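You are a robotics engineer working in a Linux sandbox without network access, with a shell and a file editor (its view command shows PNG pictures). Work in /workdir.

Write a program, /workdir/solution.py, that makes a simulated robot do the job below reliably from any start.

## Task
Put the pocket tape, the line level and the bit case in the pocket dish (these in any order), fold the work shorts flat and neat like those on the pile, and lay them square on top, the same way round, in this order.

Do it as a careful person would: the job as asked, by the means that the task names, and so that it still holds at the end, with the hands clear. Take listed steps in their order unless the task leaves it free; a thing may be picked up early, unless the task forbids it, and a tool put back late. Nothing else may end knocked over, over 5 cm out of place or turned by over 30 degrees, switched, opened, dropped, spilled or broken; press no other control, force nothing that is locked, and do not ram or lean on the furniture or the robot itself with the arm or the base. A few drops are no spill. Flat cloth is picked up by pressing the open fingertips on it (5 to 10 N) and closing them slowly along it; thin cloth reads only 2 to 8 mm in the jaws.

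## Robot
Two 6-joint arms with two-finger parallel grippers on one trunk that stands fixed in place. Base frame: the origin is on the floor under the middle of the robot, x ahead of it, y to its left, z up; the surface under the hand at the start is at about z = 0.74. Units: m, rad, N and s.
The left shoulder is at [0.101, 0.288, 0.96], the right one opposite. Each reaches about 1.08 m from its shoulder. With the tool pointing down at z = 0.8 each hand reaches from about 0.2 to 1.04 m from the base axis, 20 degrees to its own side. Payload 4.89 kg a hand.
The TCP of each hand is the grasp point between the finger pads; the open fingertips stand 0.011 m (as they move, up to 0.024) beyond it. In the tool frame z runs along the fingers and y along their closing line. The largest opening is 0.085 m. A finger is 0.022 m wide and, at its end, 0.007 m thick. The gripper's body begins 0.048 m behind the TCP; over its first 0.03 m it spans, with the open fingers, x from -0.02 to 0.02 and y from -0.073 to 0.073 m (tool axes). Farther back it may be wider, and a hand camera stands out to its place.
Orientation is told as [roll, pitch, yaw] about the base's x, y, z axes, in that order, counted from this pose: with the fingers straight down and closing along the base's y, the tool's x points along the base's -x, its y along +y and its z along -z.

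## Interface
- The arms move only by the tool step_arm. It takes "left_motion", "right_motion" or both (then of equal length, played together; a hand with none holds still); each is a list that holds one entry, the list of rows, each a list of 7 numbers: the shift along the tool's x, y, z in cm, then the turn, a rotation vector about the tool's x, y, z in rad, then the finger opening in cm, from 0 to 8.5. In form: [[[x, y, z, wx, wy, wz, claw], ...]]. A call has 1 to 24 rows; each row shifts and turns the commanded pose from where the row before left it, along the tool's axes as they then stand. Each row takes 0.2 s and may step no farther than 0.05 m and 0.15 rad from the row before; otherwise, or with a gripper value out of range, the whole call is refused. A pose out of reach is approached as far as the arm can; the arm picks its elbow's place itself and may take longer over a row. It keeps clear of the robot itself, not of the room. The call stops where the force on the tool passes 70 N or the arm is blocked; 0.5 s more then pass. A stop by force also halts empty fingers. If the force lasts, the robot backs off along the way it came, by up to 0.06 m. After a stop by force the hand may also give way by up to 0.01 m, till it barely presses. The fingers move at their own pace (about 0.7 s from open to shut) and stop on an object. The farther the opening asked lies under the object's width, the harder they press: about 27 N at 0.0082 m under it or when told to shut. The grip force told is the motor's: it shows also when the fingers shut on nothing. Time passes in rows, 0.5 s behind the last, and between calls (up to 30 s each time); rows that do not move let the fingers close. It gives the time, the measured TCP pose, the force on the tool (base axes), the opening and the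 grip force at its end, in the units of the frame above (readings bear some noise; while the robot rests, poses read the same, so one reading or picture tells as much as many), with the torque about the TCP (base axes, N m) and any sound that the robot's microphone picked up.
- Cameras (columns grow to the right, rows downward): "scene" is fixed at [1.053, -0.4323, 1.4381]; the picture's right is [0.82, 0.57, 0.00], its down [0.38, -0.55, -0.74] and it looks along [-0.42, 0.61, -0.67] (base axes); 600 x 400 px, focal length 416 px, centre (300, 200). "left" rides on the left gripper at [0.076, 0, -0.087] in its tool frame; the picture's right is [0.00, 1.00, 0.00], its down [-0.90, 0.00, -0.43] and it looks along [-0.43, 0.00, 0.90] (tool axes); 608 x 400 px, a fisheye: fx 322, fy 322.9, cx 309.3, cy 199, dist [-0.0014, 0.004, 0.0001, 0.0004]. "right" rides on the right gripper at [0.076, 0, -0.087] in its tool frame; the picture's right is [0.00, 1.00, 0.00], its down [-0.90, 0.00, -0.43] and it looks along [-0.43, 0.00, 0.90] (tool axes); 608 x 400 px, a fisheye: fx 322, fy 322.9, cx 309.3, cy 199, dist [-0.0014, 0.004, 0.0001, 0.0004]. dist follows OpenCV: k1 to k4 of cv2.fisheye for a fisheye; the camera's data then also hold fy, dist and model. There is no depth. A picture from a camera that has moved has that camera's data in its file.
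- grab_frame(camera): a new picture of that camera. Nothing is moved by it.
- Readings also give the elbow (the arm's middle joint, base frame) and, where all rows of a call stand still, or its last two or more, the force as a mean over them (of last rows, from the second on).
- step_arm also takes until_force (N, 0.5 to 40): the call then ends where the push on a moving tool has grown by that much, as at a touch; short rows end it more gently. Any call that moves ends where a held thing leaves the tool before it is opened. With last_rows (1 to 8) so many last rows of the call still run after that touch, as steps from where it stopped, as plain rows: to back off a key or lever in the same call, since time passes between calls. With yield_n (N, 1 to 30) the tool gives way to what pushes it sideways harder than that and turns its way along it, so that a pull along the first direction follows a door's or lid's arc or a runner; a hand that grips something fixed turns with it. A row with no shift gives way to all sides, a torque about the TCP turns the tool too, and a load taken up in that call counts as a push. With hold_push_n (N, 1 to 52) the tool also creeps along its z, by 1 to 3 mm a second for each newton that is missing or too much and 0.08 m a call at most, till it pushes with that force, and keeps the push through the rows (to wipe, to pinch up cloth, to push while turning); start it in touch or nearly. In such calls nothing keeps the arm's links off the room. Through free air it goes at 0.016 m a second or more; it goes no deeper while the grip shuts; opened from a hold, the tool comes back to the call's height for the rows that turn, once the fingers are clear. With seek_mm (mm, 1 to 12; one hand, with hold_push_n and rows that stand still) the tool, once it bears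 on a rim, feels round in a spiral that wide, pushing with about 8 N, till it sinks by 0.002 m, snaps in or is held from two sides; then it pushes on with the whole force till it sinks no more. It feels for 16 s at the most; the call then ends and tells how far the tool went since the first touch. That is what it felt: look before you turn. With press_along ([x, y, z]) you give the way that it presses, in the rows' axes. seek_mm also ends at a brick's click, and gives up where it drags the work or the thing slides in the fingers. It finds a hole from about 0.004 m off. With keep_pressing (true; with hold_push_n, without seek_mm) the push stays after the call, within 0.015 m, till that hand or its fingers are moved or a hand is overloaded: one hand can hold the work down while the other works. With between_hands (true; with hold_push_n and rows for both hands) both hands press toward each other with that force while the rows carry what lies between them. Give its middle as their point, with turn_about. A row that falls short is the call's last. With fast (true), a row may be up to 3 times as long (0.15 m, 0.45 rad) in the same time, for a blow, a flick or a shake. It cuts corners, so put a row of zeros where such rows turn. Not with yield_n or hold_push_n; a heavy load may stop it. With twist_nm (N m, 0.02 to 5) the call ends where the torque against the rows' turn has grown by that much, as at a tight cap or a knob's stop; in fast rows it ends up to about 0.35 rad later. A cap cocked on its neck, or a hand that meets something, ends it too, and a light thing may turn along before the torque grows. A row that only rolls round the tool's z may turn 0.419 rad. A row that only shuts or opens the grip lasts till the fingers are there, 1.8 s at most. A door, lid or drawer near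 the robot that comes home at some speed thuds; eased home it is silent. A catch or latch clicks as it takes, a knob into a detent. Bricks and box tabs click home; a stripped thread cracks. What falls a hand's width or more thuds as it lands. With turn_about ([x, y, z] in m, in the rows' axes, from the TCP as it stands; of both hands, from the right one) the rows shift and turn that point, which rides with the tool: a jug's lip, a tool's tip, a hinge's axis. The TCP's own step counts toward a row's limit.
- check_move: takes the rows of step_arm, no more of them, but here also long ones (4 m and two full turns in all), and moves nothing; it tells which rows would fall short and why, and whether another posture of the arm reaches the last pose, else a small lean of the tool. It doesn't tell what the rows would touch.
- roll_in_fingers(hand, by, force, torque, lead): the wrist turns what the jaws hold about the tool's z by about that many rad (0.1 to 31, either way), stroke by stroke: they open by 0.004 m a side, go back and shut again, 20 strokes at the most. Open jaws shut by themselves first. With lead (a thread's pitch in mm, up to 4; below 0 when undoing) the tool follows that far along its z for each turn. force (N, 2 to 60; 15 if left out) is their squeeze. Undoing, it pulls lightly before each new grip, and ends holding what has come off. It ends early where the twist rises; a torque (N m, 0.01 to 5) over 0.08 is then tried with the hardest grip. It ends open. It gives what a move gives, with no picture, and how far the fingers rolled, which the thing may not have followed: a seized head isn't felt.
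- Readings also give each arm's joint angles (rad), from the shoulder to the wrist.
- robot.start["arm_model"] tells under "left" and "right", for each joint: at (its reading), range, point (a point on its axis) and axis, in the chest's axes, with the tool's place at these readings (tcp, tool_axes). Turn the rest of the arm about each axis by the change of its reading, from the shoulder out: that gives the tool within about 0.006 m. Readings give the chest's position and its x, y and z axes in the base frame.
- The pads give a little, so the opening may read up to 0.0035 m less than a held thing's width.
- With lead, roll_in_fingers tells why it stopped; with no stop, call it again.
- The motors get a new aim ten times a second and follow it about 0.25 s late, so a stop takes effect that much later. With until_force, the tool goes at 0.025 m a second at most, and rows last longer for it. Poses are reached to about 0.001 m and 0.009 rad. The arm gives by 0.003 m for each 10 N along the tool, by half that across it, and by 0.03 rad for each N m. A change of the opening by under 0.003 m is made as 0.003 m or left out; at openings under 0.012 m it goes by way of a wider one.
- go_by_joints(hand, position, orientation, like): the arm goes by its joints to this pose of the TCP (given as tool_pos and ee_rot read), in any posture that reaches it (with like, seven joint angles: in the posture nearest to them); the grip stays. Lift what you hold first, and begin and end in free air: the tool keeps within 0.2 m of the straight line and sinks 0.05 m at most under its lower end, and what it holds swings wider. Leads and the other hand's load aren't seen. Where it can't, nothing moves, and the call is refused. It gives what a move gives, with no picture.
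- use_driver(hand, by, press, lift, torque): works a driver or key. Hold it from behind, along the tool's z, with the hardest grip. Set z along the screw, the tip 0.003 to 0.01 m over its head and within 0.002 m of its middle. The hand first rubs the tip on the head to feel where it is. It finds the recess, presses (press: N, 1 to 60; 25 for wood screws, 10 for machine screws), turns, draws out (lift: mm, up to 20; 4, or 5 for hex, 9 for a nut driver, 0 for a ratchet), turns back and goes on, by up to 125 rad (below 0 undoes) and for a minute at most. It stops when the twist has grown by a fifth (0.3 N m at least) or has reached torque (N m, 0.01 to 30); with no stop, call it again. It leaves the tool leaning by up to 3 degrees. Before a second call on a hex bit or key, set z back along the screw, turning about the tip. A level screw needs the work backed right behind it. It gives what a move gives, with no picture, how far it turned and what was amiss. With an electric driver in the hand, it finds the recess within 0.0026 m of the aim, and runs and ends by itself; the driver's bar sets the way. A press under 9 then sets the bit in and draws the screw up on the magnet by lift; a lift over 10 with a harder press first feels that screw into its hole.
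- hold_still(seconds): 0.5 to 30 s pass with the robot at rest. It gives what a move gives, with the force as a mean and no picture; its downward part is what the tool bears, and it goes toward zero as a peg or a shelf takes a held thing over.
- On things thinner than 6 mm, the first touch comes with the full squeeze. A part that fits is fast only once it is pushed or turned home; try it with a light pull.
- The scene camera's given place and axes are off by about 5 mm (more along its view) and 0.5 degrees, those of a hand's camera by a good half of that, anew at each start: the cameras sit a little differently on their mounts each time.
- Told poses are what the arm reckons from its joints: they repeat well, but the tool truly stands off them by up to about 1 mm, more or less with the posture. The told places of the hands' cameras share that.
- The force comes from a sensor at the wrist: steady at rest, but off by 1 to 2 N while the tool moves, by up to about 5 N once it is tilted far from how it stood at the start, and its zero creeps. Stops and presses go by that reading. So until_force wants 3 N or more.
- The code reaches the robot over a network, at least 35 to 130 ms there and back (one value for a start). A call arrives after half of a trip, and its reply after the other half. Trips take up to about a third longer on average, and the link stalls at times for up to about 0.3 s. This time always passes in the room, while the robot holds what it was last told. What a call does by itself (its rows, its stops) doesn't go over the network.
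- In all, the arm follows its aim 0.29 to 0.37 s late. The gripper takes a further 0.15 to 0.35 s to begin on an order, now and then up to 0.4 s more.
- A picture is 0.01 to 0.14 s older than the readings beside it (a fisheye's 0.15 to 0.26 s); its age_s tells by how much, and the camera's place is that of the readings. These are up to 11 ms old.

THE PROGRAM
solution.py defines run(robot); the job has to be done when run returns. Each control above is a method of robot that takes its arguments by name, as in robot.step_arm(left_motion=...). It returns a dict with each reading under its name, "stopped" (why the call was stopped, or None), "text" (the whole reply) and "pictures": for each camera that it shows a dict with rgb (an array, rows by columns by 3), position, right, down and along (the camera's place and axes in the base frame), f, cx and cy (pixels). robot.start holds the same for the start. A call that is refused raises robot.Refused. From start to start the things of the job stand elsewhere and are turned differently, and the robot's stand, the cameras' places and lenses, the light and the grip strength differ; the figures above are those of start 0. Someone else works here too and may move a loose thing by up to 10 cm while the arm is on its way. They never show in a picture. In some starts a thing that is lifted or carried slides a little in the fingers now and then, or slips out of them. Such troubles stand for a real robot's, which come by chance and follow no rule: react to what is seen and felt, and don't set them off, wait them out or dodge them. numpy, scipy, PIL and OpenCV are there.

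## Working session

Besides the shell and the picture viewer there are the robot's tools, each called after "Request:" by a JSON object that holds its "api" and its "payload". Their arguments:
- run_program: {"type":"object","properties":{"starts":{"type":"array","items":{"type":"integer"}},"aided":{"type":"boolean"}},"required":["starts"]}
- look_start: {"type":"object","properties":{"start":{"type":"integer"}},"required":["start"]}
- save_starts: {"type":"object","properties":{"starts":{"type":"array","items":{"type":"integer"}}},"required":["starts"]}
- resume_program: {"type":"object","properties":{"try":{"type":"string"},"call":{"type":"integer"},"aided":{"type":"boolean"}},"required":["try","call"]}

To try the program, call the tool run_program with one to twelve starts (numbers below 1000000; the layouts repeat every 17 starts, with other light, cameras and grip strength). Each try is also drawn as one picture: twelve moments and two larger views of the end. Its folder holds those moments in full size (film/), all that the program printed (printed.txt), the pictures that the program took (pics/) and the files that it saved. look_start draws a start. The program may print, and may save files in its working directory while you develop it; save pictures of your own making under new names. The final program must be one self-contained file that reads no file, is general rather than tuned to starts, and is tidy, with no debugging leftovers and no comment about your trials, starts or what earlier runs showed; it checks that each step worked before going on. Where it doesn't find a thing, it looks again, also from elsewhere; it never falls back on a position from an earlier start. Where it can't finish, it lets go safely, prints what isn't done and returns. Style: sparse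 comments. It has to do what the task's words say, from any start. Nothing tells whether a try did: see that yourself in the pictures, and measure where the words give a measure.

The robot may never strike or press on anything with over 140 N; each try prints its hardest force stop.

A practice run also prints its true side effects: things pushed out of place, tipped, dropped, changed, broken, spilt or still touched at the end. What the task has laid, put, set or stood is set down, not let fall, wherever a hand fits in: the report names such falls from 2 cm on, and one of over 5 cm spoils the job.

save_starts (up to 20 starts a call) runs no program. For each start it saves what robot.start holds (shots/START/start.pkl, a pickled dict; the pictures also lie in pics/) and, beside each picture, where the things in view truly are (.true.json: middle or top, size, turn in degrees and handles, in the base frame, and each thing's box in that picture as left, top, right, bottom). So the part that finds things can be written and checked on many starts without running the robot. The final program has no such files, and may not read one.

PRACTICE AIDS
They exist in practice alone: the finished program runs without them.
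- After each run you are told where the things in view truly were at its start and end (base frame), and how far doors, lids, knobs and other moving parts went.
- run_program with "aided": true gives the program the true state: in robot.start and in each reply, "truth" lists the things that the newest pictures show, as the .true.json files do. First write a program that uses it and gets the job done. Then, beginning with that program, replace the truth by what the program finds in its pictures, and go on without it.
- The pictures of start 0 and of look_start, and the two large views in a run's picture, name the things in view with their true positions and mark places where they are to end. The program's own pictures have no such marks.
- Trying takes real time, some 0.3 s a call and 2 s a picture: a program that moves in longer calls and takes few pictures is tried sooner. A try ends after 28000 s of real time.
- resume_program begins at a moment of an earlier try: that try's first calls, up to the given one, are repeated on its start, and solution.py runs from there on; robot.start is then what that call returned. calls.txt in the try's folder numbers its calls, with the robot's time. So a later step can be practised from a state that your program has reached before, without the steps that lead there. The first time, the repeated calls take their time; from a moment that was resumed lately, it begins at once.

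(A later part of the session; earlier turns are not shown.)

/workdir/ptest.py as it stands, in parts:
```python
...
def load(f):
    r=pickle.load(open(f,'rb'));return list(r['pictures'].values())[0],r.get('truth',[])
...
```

```bash
cd /workdir && cat etest3.py vw.py dry2.py fit2.py; ls runs/011_start8; cat runs/011_start8/log.txt; cat runs/011_start8/printed.txt
```

```text
import pickle,json,glob,sys,os,re
exec(''.join(open(f'/workdir/src/{f}').read() for f in sorted(os.listdir('/workdir/src')) if f[0].isdigit()))
ims=[]
for d in sorted(glob.glob(f'runs/{sys.argv[1]}*'),key=lambda d:int(re.findall(r'\d+',d)[1])):
    R=[pickle.load(open(f,'rb')) for f in sorted(glob.glob(d+'/c*.pkl'))]
    L=[r for r in R if 'lay_on' in r['who']]
    if not L: continue
    b=[r for r in R if np.allclose(r['aim']['right'][0],L[0]['aim']['right'][0],atol=.004) and 'right' in r['pictures']][0];bare=Sight(b['pictures']['right'])
    P=bare.find(PILE,vec(.8,-.67),.2)
    t=max([t for t in b['truth'] if t['name']=='folded shorts'],key=lambda t:t['centre'][2]);T=Place(vec(*t['centre'][:2]),np.radians(t['yaw']+90))
    for k,r in enumerate(L):
        s=Sight(r['pictures']['right'])
        p,e=find_on_pile(s,bare,Place(P.at(AHEAD*(k==0),0),P.angle))
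        w=[t for t in r['truth'] if t['name']=='work shorts'][0]
        print(d[5:],k,'psi',round(P.angle,2),P.local(p.xy).round(3),round(p.angle-P.angle,3),'s',round(p.score,2),'angles',round(bearing(e[0,1]-e[0,0])-np.pi/2-P.angle,3),round(bearing(e[1,1]-e[1,0])-P.angle,3),(T.local(np.array(w['corners'])[:,:2])*1e3).round().astype(int).tolist())
        g=grid((0.02,0),.22,.0016)[::-1,::-1];im=np.ascontiguousarray(s.sample(s.camera['rgb'],P.xy+turned(g,P.angle),.784).astype(np.uint8)[:,:,::-1])
        px=lambda q:tuple(int(round(v)) for v in((g[0,0]-P.local(q))/.0016)[::-1])
        for a,c in e: cv2.line(im,px(a),px(c),(0,0,255),1)
        cv2.polylines(im,[np.array([px(P.at(*q)) for q in box(.278,.317,0)])],True,(255,0,0),1)
        cv2.putText(im,d[5:],(3,12),0,.4,(0,0,255),1);ims.append((k,im))
ims=[i for k,i in sorted(ims,key=lambda a:a[0])]
while len(ims)%6: ims.append(ims[0]*0)
cv2.imwrite('v/a.png',np.vstack([np.hstack(ims[i:i+6]) for i in range(0,len(ims),6)]))
"vw.py RUN WHO[:k],.. box res z : ortho views of the logged pictures; box 'pile' centres on the pile"
import pickle,cv2,numpy as np,sys,glob,os,re
from geo import *
run,names=sys.argv[1],sys.argv[2].split(',')
res=float(sys.argv[4]) if len(sys.argv)>4 else .002
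z=float(sys.argv[5]) if len(sys.argv)>5 else .748
ims=[];D=sorted(glob.glob(f'runs/{run}*'),key=lambda d:(d[:8],int(re.findall(r'\d+',d)[1])))
for n in names:
  n,_,k=n.partition(':');k=int(k or -1)
  for d in D:
    R=[pickle.load(open(f,'rb')) for f in sorted(glob.glob(d+'/c*.pkl'))]
    P=[t for r in R for t in r['truth'] if t['name']=='folded shorts']
    R=[r for r in R if n in r['who']]
    if sys.argv[3]=='pile':
        x,y=P[0]['centre'][:2];box=(x-.22,x+.28,y-.26,y+.24)
    else: box=eval(sys.argv[3])
    try: im=ortho(list(R[k]['pictures'].values())[0],*box,z,res)
    except IndexError: im=np.zeros((len(np.arange(box[1],box[0],-res)),len(np.arange(box[3],box[2],-res)),3),np.uint8)
    cv2.putText(im,d[5:]+' '+n,(25,12),0,.4,(0,0,255),1); ims.append(im)
h,w=min(i.shape[0] for i in ims),min(i.shape[1] for i in ims);ims=[i[:h,:w] for i in ims]
nc=min(len(ims),max(1,1700//w))
while len(ims)%nc: ims.append(ims[0]*0)
cv2.imwrite('v/a.png',np.vstack([np.hstack(ims[i:i+nc]) for i in range(0,len(ims),nc)]))
"offline reach / clearance check of the cloth steps with made-up sightings"
import sys,io,contextlib
from dry import *
src=''.join(open(f'/workdir/src/{f}').read() for f in sorted(os.listdir('/workdir/src')) if f[0].isdigit())
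CASES={1:(.755,-.673,-1),4:(.86,-.70,3),6:(.798,-.65,7),7:(.79,-.70,-17),8:(.77,-.62,12),10:(.87,-.69,5),2:(.80,-.72,12),16:(.86,-.62,-15)}
def one(sid,main):
    G={};exec(src,G);Place=G['Place'];vec=G['vec']
    r=Fake(sid);yc=[t for t in r.start['truth'] if t['name']=='work shorts'][0]['neck'][1]
    x,y,a=CASES[sid];pile=Place(vec(x,y),np.radians(a))
    class S:
        def find(s,shape,near,radius,angle=None,spread=0,floor=0):
            if shape is G['OPEN']: return Place(vec(.62,yc),0.)
            if shape is G['PILE']: return pile
            if shape is G['DISH']: return Place(vec(.92,yc+.43),0.)
            return Place(near,angle or 0.)
    def look(self,hand,*poses):
        if poses: self.move(hand,*poses,G['Pose']())
        return S()
    G['Rig'].look=look
    G['find_on_pile']=lambda s,b,g:(Place(g.xy+(0,.015),g.angle+.08),np.array([[g.at(*p) for p in e] for e in G['FOLDS']]))
    st=r.step_arm
    def step(**k):
        o=st(**k);o['left_opening']=max(.007,o['left_opening']);o['right_opening']=max(.007,o['right_opening']);return o
    r.step_arm=step
    exec(open(main).read(),G);o=io.StringIO()
    try:
        with contextlib.redirect_stdout(o): G['_main'](r)
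    finally: print('==',sid,round(r.t),'s',r.n,'calls',*['\n  '+l for l in o.getvalue().splitlines() if l.startswith(('!!','grip'))])
for sid in map(int,sys.argv[1:] or CASES): one(sid,'/workdir/src/dev.py')
import pickle,json,glob,sys,os,re
exec(''.join(open(f'/workdir/src/{f}').read() for f in sorted(os.listdir('/workdir/src')) if f[0].isdigit()))
from scipy.optimize import least_squares
D=[]
for d in sorted(glob.glob(f'runs/011*'),key=lambda d:int(re.findall(r'\d+',d)[1])):
    R=[pickle.load(open(f,'rb')) for f in sorted(glob.glob(d+'/c*.pkl'))]
    L=[r for r in R if 'lay_on' in r['who']];F=[r for r in R if 'fold_across' in r['who']][0];H=[r for r in R if 'fold_length' in r['who']][0]
    b=[r for r in R if np.allclose(r['aim']['right'][0],L[0]['aim']['right'][0],atol=.004) and 'right' in r['pictures']][0];bare=Sight(b['pictures']['right'])
    P=bare.find(PILE,vec(.8,-.67),.2)
    g0=vec(.9,P.xy[1]+.33);f=Place(g0-turned(CORNER,.95),.95)
    path=[g0]+[p.at(*CORNER) for p in towing_path(f,Place(P.at(.055,0),P.angle),CORNER,14)[0]]
    W=lambda r:[t for t in r['truth'] if t['name']=='work shorts'][0]
    pts=lambda r:np.array(W(r)['own_corners']+[W(r)['neck']]+W(r)['corners'])[:,:2]
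    c=np.array(W(L[0])['corners'])[:,:2];l=P.local(c);N=c[np.argmax(l@(-1,1))];C=vec(*W(L[0])['neck'][:2]);Rr=c[np.argmax(l@(-1,-1))]
    a=(bearing(C-N)+bearing(N-Rr)-np.pi/2)/2
    print(d[5:],'top_z',[W(r)['top_z'] for r in [H,F]+L],'a',round(a-P.angle,3))
    print('  laid ',(Place(g0,.95).local(pts(F))*1e3).round().astype(int).tolist())
    print('  towed',(Place(path[-1],a).local(pts(L[0]))*1e3).round().astype(int).tolist())
    D.append((path,a))
def sim(way,off,d,a):
    w=way[0]+unit(a+off)*d
    for p,q in zip(way,way[1:]):
        for t in np.linspace(0,1,11)[1:]:
            g=p+(q-p)*t;w=g+(w-g)/np.linalg.norm(w-g)*d
    return bearing(w-g)-off
for L in(.14,.17,.2,.23):
    r=least_squares(lambda x:[sim(w,x[0],L,.95)-a for w,a in D],[1.]);print(L,r.x.round(3),r.fun.round(3))
c003.pkl
c005.pkl
c007.pkl
c009.pkl
c024.pkl
c035.pkl
c039.pkl
c045.pkl
calls.txt
film
film.png
log.txt
pics
printed.txt
solution.py
1 1.4 _main l[0.594, 0.33, 1.027] F-0.9 op85.1 
2 3.4 search l[0.78, 0.3, 1.099] F-0.7 op85.1 
3 look left search<_main<_run_code
    find DISH [0.9593 0.3524] 0.312 1.0
4 7.5 search r[0.779, -0.67, 1.1] F0.3 op85.1 
5 look right search<_main<_run_code
    find PILE [ 0.7748 -0.624 ] 0.209 1.0
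6 9.2 _main r[0.766, -0.624, 1.102] F0.1 op85.1 
7 look right _main<_run_code<_run_module_as_main
    find PILE [ 0.7745 -0.6236] 0.213 1.0
8 12.4 search r[0.759, -0.15, 1.17] F-0.3 op85.1 
9 look right search<_main<_run_code
    find OPEN [ 0.6202 -0.0893] 0.002 1.0
10 16.5 fold_lengthwise l[0.66, -0.089, 0.83] F-0.5 op85.1 r[0.88, -0.339, 0.901] F-0.1 op60.5 
11 17.8 pinch l[0.66, -0.088, 0.754] F0.5 op85.1 
12 21.6 pinch l[0.661, -0.09, 0.766] F6.1 op19.6 
13 23.8 fold_lengthwise l[0.659, -0.089, 0.783] F-1.0 op70.4 
14 24.9 pinch l[0.659, -0.089, 0.759] F3.3 op70.7 
15 33.5 pinch l[0.66, -0.09, 0.767] F8.0 op7.2 
16 35.2 fold_lengthwise l[0.66, -0.075, 0.787] F-1.8 op3.6 r[0.949, -0.209, 0.84] F-0.5 op60.5 
17 37.0 pinch r[1.054, -0.089, 0.765] F0.2 op60.5 
18 45.6 pinch r[1.054, -0.088, 0.767] F8.9 op6.5 
19 51.3 carry_ridge l[0.425, 0.048, 1.081] F-2.2 op4.0 r[0.53, -0.333, 1.08] F-0.9 op5.9 
20 55.5 carry_ridge l[0.81, 0.154, 0.779] F0.0 op4.0 r[0.917, -0.225, 0.781] F0.1 op5.9 
21 58.2 release l[0.878, 0.173, 0.838] F-0.4 op30.1 r[0.981, -0.207, 0.838] F-0.1 op30.1 
22 60.0 fold_lengthwise l[0.718, 0.201, 0.948] F-0.8 op85.1 
23 63.0 search r[0.761, -0.129, 1.101] F-0.4 op85.1 
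24 look right search<fold_lengthwise<_main
    find HALF [0.8597 0.209 ] -1.39 0.99
25 67.0 fold_across l[0.862, -0.003, 0.834] F0.1 op70.4 r[0.649, -0.043, 0.839] F-0.5 op70.4 
26 68.2 pinch l[0.862, -0.003, 0.762] F0.7 op70.4 
27 72.6 pinch l[0.862, -0.004, 0.769] F10.1 op8.8 
28 73.9 pinch r[0.649, -0.044, 0.766] F0.1 op70.4 
29 77.7 pinch r[0.65, -0.043, 0.77] F10.7 op10.1 
31 84.2 carry_ridge l[0.875, 0.057, 1.05] F-2.6 op7.9 r[1.039, -0.078, 1.046] F-1.4 op7.6 
32 87.4 carry_ridge l[0.719, -0.163, 0.787] F-1.2 op7.9 r[0.9, -0.294, 0.79] F1.9 op7.6 
33 90.8 release l[0.7, -0.188, 0.845] F-1.7 op30.4 
34 93.6 fold_across l[0.7, -0.06, 1.076] F-0.5 op85.1 
35 look left fold_across<_main<_run_code
    find FOLDED [ 0.8864 -0.1625] 0.946 0.76
36 98.2 tow r[0.75, -0.719, 0.819] F1.0 op7.9 
37 101.0 release r[0.72, -0.726, 0.877] F-0.7 op30.1 
38 104.9 lay_on_pile r[0.765, -0.624, 1.1] F-0.3 op84.8 
39 look right lay_on_pile<_main<_run_code
40 109.0 pinch r[0.735, -0.582, 0.804] F1.3 op70.0 
41 113.9 pinch r[0.735, -0.582, 0.804] F8.8 op12.4 
42 115.7 tow r[0.667, -0.6, 0.816] F0.0 op8.5 
43 118.5 release r[0.637, -0.606, 0.875] F-0.3 op30.4 
44 122.4 lay_on_pile r[0.764, -0.622, 1.099] F0.1 op85.1 
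45 look right lay_on_pile<_main<_run_code
[ 0.061 -0.011] -0.17 0.37 [[[-0.075, -0.091], [-0.036, 0.151]], [[-0.046, 0.172], [0.189, 0.119]], [[0.203, 0.109], [0.176, -0.058]]]
grip [-0.099  0.045] -0.07
[ 0.002 -0.   ] 0.024 0.32 [[[-0.133, -0.104], [-0.132, 0.141]], [[-0.124, 0.147], [0.115, 0.164]], [[0.137, 0.144], [0.134, -0.026]]]
```

```bash
cd /workdir && python3 etest3.py 011; nproc; free -g
```

```text
011_start1 0 psi -0.02 [ 0.075 -0.018] -0.187 s 0.27 angles -0.188 -0.185 [[-16, 154], [-67, -129], [114, -176], [219, 110]]
011_start4 0 psi 0.03 [ 0.073 -0.019] -0.263 s 0.41 angles -0.199 -0.342 [[-2, 151], [-69, -116], [143, -169], [230, 95]]
011_start6 0 psi 0.12 [ 0.073 -0.02 ] -0.237 s 0.53 angles -0.202 -0.282 [[-11, 153], [-71, -114], [117, -179], [227, 101]]
011_start7 0 psi -0.3 [ 0.072 -0.039] -0.32 s 0.47 angles -0.278 -0.372 [[2, 145], [-78, -117], [116, -189], [235, 72]]
011_start8 0 psi 0.21 [ 0.072 -0.008] -0.189 s 0.33 angles -0.156 -0.231 [[231, 111], [-23, 151], [-70, -109], [110, -154]]
011_start8 1 psi 0.21 [ 0.004 -0.005] -0.005 s 0.17 angles -0.012 0.005 [[137, 150], [-120, 151], [-127, -112], [82, -138]]
011_start10 0 psi 0.06 [ 0.069 -0.022] -0.265 s 0.33 angles -0.236 -0.301 [[-7, 156], [-83, -109], [108, -181], [228, 100]]
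011_start10 1 psi 0.06 [ 0.029 -0.016] 0.02 s 0.2 angles -0.012 0.061 [[146, 147], [-85, 151], [-108, -116], [106, -156]]
2
               total        used        free      shared  buff/cache   available
Mem:               3           0           3           0           0           3
Swap:              0           0           0
```

View /workdir/v/a.png

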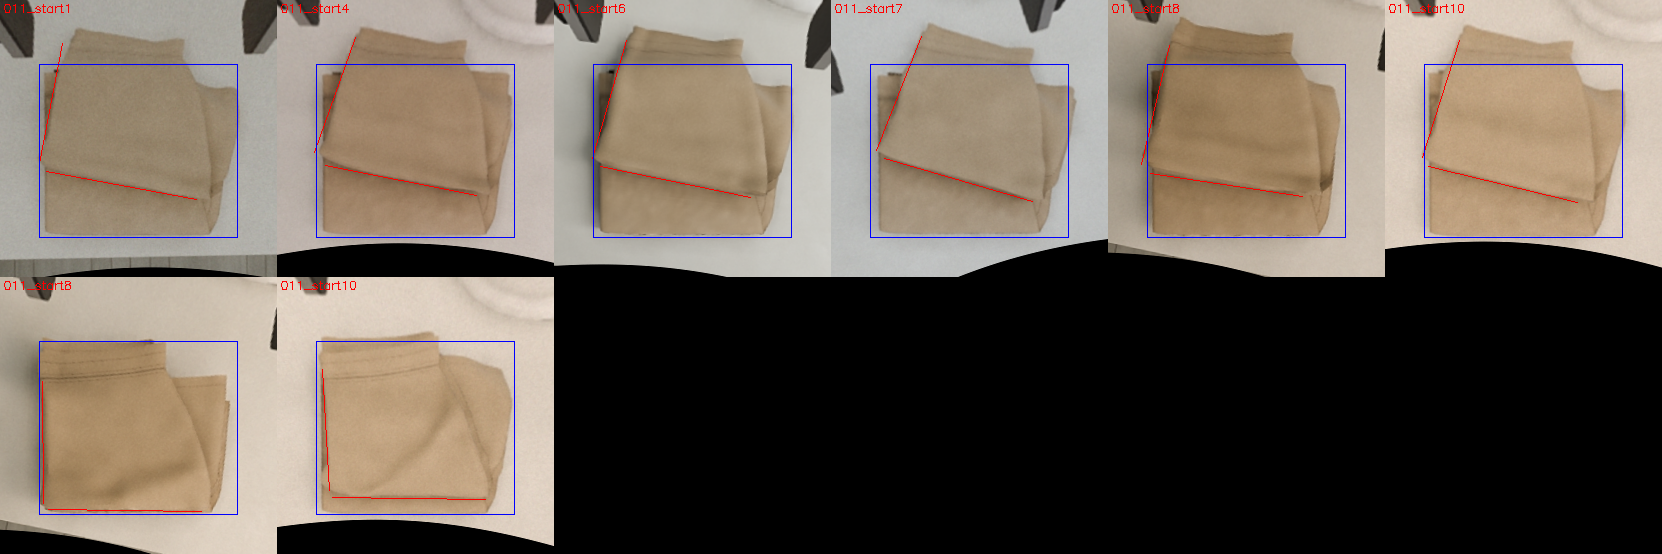

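View /workdir/runs/011_start8/film.png

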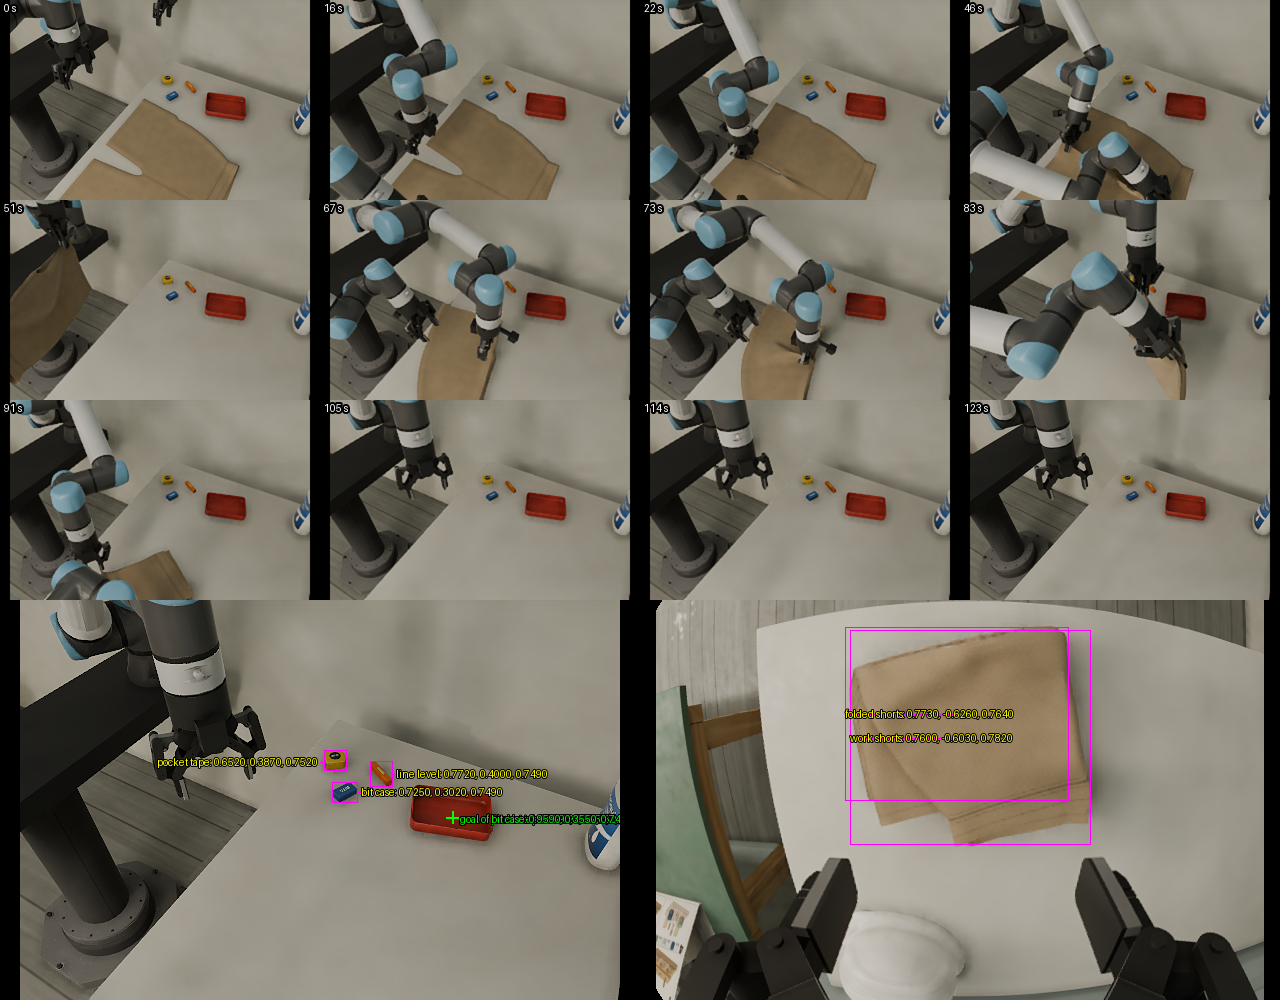

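```bash
cd /workdir && python3 - <<'E'
import pickle,glob
for d in ['011_start8']:
    for f in sorted(glob.glob(f'runs/{d}/c*.pkl')):
        r=pickle.load(open(f,'rb'))
        for t in r['truth']:
            if 'shorts' in t['name'] and (f[-7:-4] in('009','024','035','045')): print(f[-8:],{k:v for k,v in t.items() if k not in('box',)})
E
cat dry.py; cat runs/011_start4/printed.txt | tail -5; cat runs/011_start4/calls.txt | tail -12 | cut -c1-200
```

```text
c009.pkl {'name': 'work shorts', 'centre': [0.858, -0.09, 0.743], 'corners': [[1.099, 0.105, 0.751], [0.62, 0.227, 0.747], [0.62, -0.407, 0.746], [1.1, -0.288, 0.747]], 'top_z': 0.758, 'own_corners': [[0.62, 0.227, 0.747], [0.62, -0.407, 0.746], [1.1, -0.288, 0.747], [1.099, 0.105, 0.751]], 'lies_open': 1.0, 'neck': [1.1, -0.09, 0.742]}
c024.pkl {'name': 'work shorts', 'centre': [0.77, -0.053, 0.745], 'corners': [[0.832, 0.191, 0.753], [0.556, 0.148, 0.75], [0.762, -0.299, 0.758], [0.95, -0.253, 0.75]], 'top_z': 0.768, 'own_corners': [[0.565, 0.148, 0.737], [0.556, 0.148, 0.75], [0.762, -0.299, 0.758], [0.773, -0.295, 0.743]], 'lies_open': 0.5, 'neck': [0.95, -0.253, 0.75]}
c035.pkl {'name': 'work shorts', 'centre': [0.859, -0.166, 0.751], 'corners': [[0.846, 0.039, 0.75], [0.692, -0.183, 0.757], [0.936, -0.327, 0.761], [1.034, -0.2, 0.747]], 'top_z': 0.796, 'own_corners': [[1.034, -0.2, 0.747], [1.029, -0.212, 0.741], [1.004, -0.074, 0.763], [0.99, -0.08, 0.744]], 'lies_open': 0.3, 'neck': [0.846, 0.039, 0.75]}
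c035.pkl {'name': 'folded shorts', 'centre': [0.774, -0.626, 0.764], 'size': [0.317, 0.278, 0.016], 'yaw': -78.0, 'tilt': 0, 'foot_top_z': [0.756, 0.772]}
c035.pkl {'name': 'folded shorts', 'centre': [0.781, -0.63, 0.748], 'size': [0.317, 0.278, 0.016], 'yaw': -80.0, 'tilt': 0, 'foot_top_z': [0.74, 0.756]}
c045.pkl {'name': 'work shorts', 'centre': [0.76, -0.603, 0.782], 'corners': [[0.877, -0.451, 0.792], [0.625, -0.503, 0.794], [0.673, -0.762, 0.769], [0.883, -0.744, 0.784]], 'top_z': 0.813, 'own_corners': [[0.883, -0.744, 0.784], [0.876, -0.746, 0.773], [0.91, -0.639, 0.793], [0.915, -0.621, 0.779]], 'lies_open': 0.29, 'neck': [0.877, -0.451, 0.792]}
c045.pkl {'name': 'folded shorts', 'centre': [0.773, -0.626, 0.764], 'size': [0.317, 0.278, 0.016], 'yaw': -78.0, 'tilt': 0, 'foot_top_z': [0.756, 0.772]}
c045.pkl {'name': 'folded shorts', 'centre': [0.781, -0.63, 0.748], 'size': [0.317, 0.278, 0.016], 'yaw': -80.0, 'tilt': 0, 'foot_top_z': [0.74, 0.756]}
import sys,pickle,json,runpy,os
from kin import *
class Fake:
    class Refused(Exception): pass
    def __init__(s,sid):
        s.start=pickle.load(open(f'/workdir/shots/{sid}/start.pkl','rb'));s.sid=sid
        s.start['truth']=json.load(open(f'/workdir/shots/{sid}/pics/000_right.true.json'))['things']
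        p=f'/workdir/runs/004_start{sid%17}/pile.pkl'
        if not os.path.exists(p): p='/workdir/runs/004_start2/pile.pkl'
        s.start['truth']+=[t for t in pickle.load(open(p,'rb'))['truth'] if t['name']=='folded shorts']
        if sid%17 in(1,9,10): s.start['truth']=[t for t in s.start['truth'] if t['name']!='folded shorts']+[{'name':'folded shorts','centre':{1:[.755,-.673,.764]}.get(sid,[.82,-.69,.764]),'yaw':-91}]
        s.st=dict(s.start);s.n=0;s.t=0;s.dry=True
        s.q={h:np.array(s.start[h+'_joint angles'])[IDX] for h in('left','right')}
        s.P={h:(np.array(s.start[h+'_tool_pos']),Rot.from_euler('xyz',s.start[h+'_ee_rot']).as_matrix()@R0) for h in s.q}
    def step_arm(s,left_motion=None,right_motion=None,**o):
        s.n+=1;ms={h:m[0] for h,m in(('left',left_motion),('right',right_motion)) if m}
        n=len(next(iter(ms.values())));assert n<=24 and all(len(m)==n for m in ms.values())
        cl=(9,);bad={};low=9
        for i in range(n):
            for h,m in ms.items():
                r=np.array(m[i]);k=3 if o.get('fast') else 1
                assert np.linalg.norm(r[:3])<=5*k and np.linalg.norm(r[3:6])<=(.15*k if np.linalg.norm(r[3:5])>1e-6 else .419) and 0<=r[6]<=8.5,(s.n,i,r)
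                p,R=s.P[h];p=p+R@r[:3]/100;R=R@Rot.from_rotvec(r[3:6]).as_matrix();s.P[h]=(p,R)
                s.q[h],e=ik(h,p,R,s.q[h])
                if e>1e-3: bad[h]=max(bad.get(h,(0,)),(round(float(e),3),i,p.round(2).tolist(),s.q[h].round(2).tolist()))
                for l in ([.076,0,-.087],[0,.06,-.05],[0,-.06,-.05]):
                    w=p+R@l
                    if w[0]>.55: low=min(low,w[2]-.74)
                s.st.update({h+'_tool_pos':p.round(4).tolist(),h+'_ee_rot':Rot.from_matrix(R@R0).as_euler('xyz').tolist(),h+'_opening':max(.0044,r[6]/100),h+'_gripper_force':30 if r[6]==0 else 0})
            cl=min(cl,(*clear(s.q['left'],s.q['right']),i))
        s.t+=n*.2+.6;s.st['time_s']=round(s.t,1)
        if bad or cl[0]<.04 or low<.03: print(f'!! call {s.n}',bad,'clear',[float(v) for v in cl],'low',round(low,3))
        return dict(s.st)
    def grab_frame(s,camera): s.n+=1;return {'truth':s.start['truth'],'pictures':s.start['pictures']}
if __name__=='__main__':
    f=os.path.abspath('solution.py');os.makedirs('/tmp/dry',exist_ok=True);os.chdir('/tmp/dry')
    import io,contextlib
    for sid in sys.argv[1:]:
        r=Fake(int(sid));o=io.StringIO()
        try:
            with contextlib.redirect_stdout(o): runpy.run_path(f)['run'](r)
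        finally: print('==',sid,round(r.t),'s',r.n,'calls',*['\n  '+l for l in o.getvalue().splitlines() if l.startswith('!!')])
    take(rig, 'right', shorts.at(*grip), PILE_TOP + 0.017, axes, claw, 8, 0.005, hover=0.05)
    ~~~~^^^^^^^^^^^^^^^^^^^^^^^^^^^^^^^^^^^^^^^^^^^^^^^^^^^^^^^^^^^^^^^^^^^^^^^^^^^^^^^^^^^^
  File "solution.py", line 504, in take
    raise Failed('the fingers do not get hold of the cloth')
<run_path>.Failed: the fingers do not get hold of the cloth
37 97.1 s step_arm
38 100.8 s step_arm
39 100.8 s grab_frame
40 105.2 s step_arm
41 110.4 s step_arm
42 112.5 s step_arm
43 113.8 s step_arm
44 119.8 s step_arm
45 121.9 s step_arm
46 123.2 s step_arm
47 128.7 s step_arm
48 130.9 s step_arm
```

```bash
cd /workdir && python3 fit2.py; python3 vw.py 011 fold_length "(0.56,1.0,-0.42,0.3)" .0022 .75
```

```text
011_start1 top_z [0.765, 0.793, 0.807] a -0.177
  laid  [[162, -67], [129, -66], [235, 50], [220, 45], [229, 237], [229, 237], [-21, 239], [-13, -47], [162, -67]]
  towed [[177, -58], [149, -53], [240, 52], [228, 53], [229, 242], [-10, 243], [-9, -44], [177, -58], [229, 242]]
011_start4 top_z [0.767, 0.793, 0.81] a -0.237
  laid  [[188, -39], [132, -59], [221, 58], [213, 52], [220, 244], [220, 244], [-26, 241], [-19, -47], [188, -39]]
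  towed [[204, -31], [166, -44], [235, 58], [226, 57], [226, 246], [-13, 245], [-15, -30], [204, -31], [226, 246]]
011_start6 top_z [0.765, 0.796, 0.811] a -0.218
  laid  [[160, -69], [136, -70], [231, 44], [217, 46], [232, 234], [232, 234], [-22, 240], [-11, -51], [160, -69]]
  towed [[178, -54], [155, -55], [235, 52], [222, 58], [225, 243], [-19, 242], [-20, -32], [178, -54], [225, 243]]
011_start7 top_z [0.767, 0.797, 0.808] a -0.299
  laid  [[162, -60], [145, -68], [217, 37], [205, 43], [223, 230], [223, 230], [-23, 234], [-9, -59], [162, -60]]
  towed [[185, -53], [169, -62], [226, 37], [213, 47], [221, 231], [-23, 232], [-23, -42], [185, -53], [221, 231]]
011_start8 top_z [0.768, 0.796, 0.808, 0.813] a -0.17
  laid  [[154, -55], [141, -57], [239, 43], [226, 51], [239, 237], [239, 237], [-31, 234], [-6, -49], [154, -55]]
  towed [[165, -43], [155, -40], [242, 46], [233, 61], [240, 239], [240, 239], [-17, 236], [-20, -28], [165, -43]]
011_start10 top_z [0.769, 0.793, 0.807, 0.804] a -0.245
  laid  [[164, -62], [142, -66], [224, 61], [216, 55], [223, 247], [223, 247], [-24, 245], [-4, -51], [164, -62]]
  towed [[176, -50], [156, -50], [232, 61], [222, 63], [222, 253], [-20, 247], [-26, -29], [176, -50], [222, 253]]
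0.14 [0.947] [-0.027 -0.022  0.024  0.006  0.022 -0.002]
0.17 [1.056] [-0.039 -0.003  0.009  0.04  -0.018  0.011]
0.2 [1.162] [-0.048  0.011 -0.005  0.072 -0.052  0.02 ]
0.23 [1.266] [-0.055  0.022 -0.018  0.101 -0.081  0.025]
```

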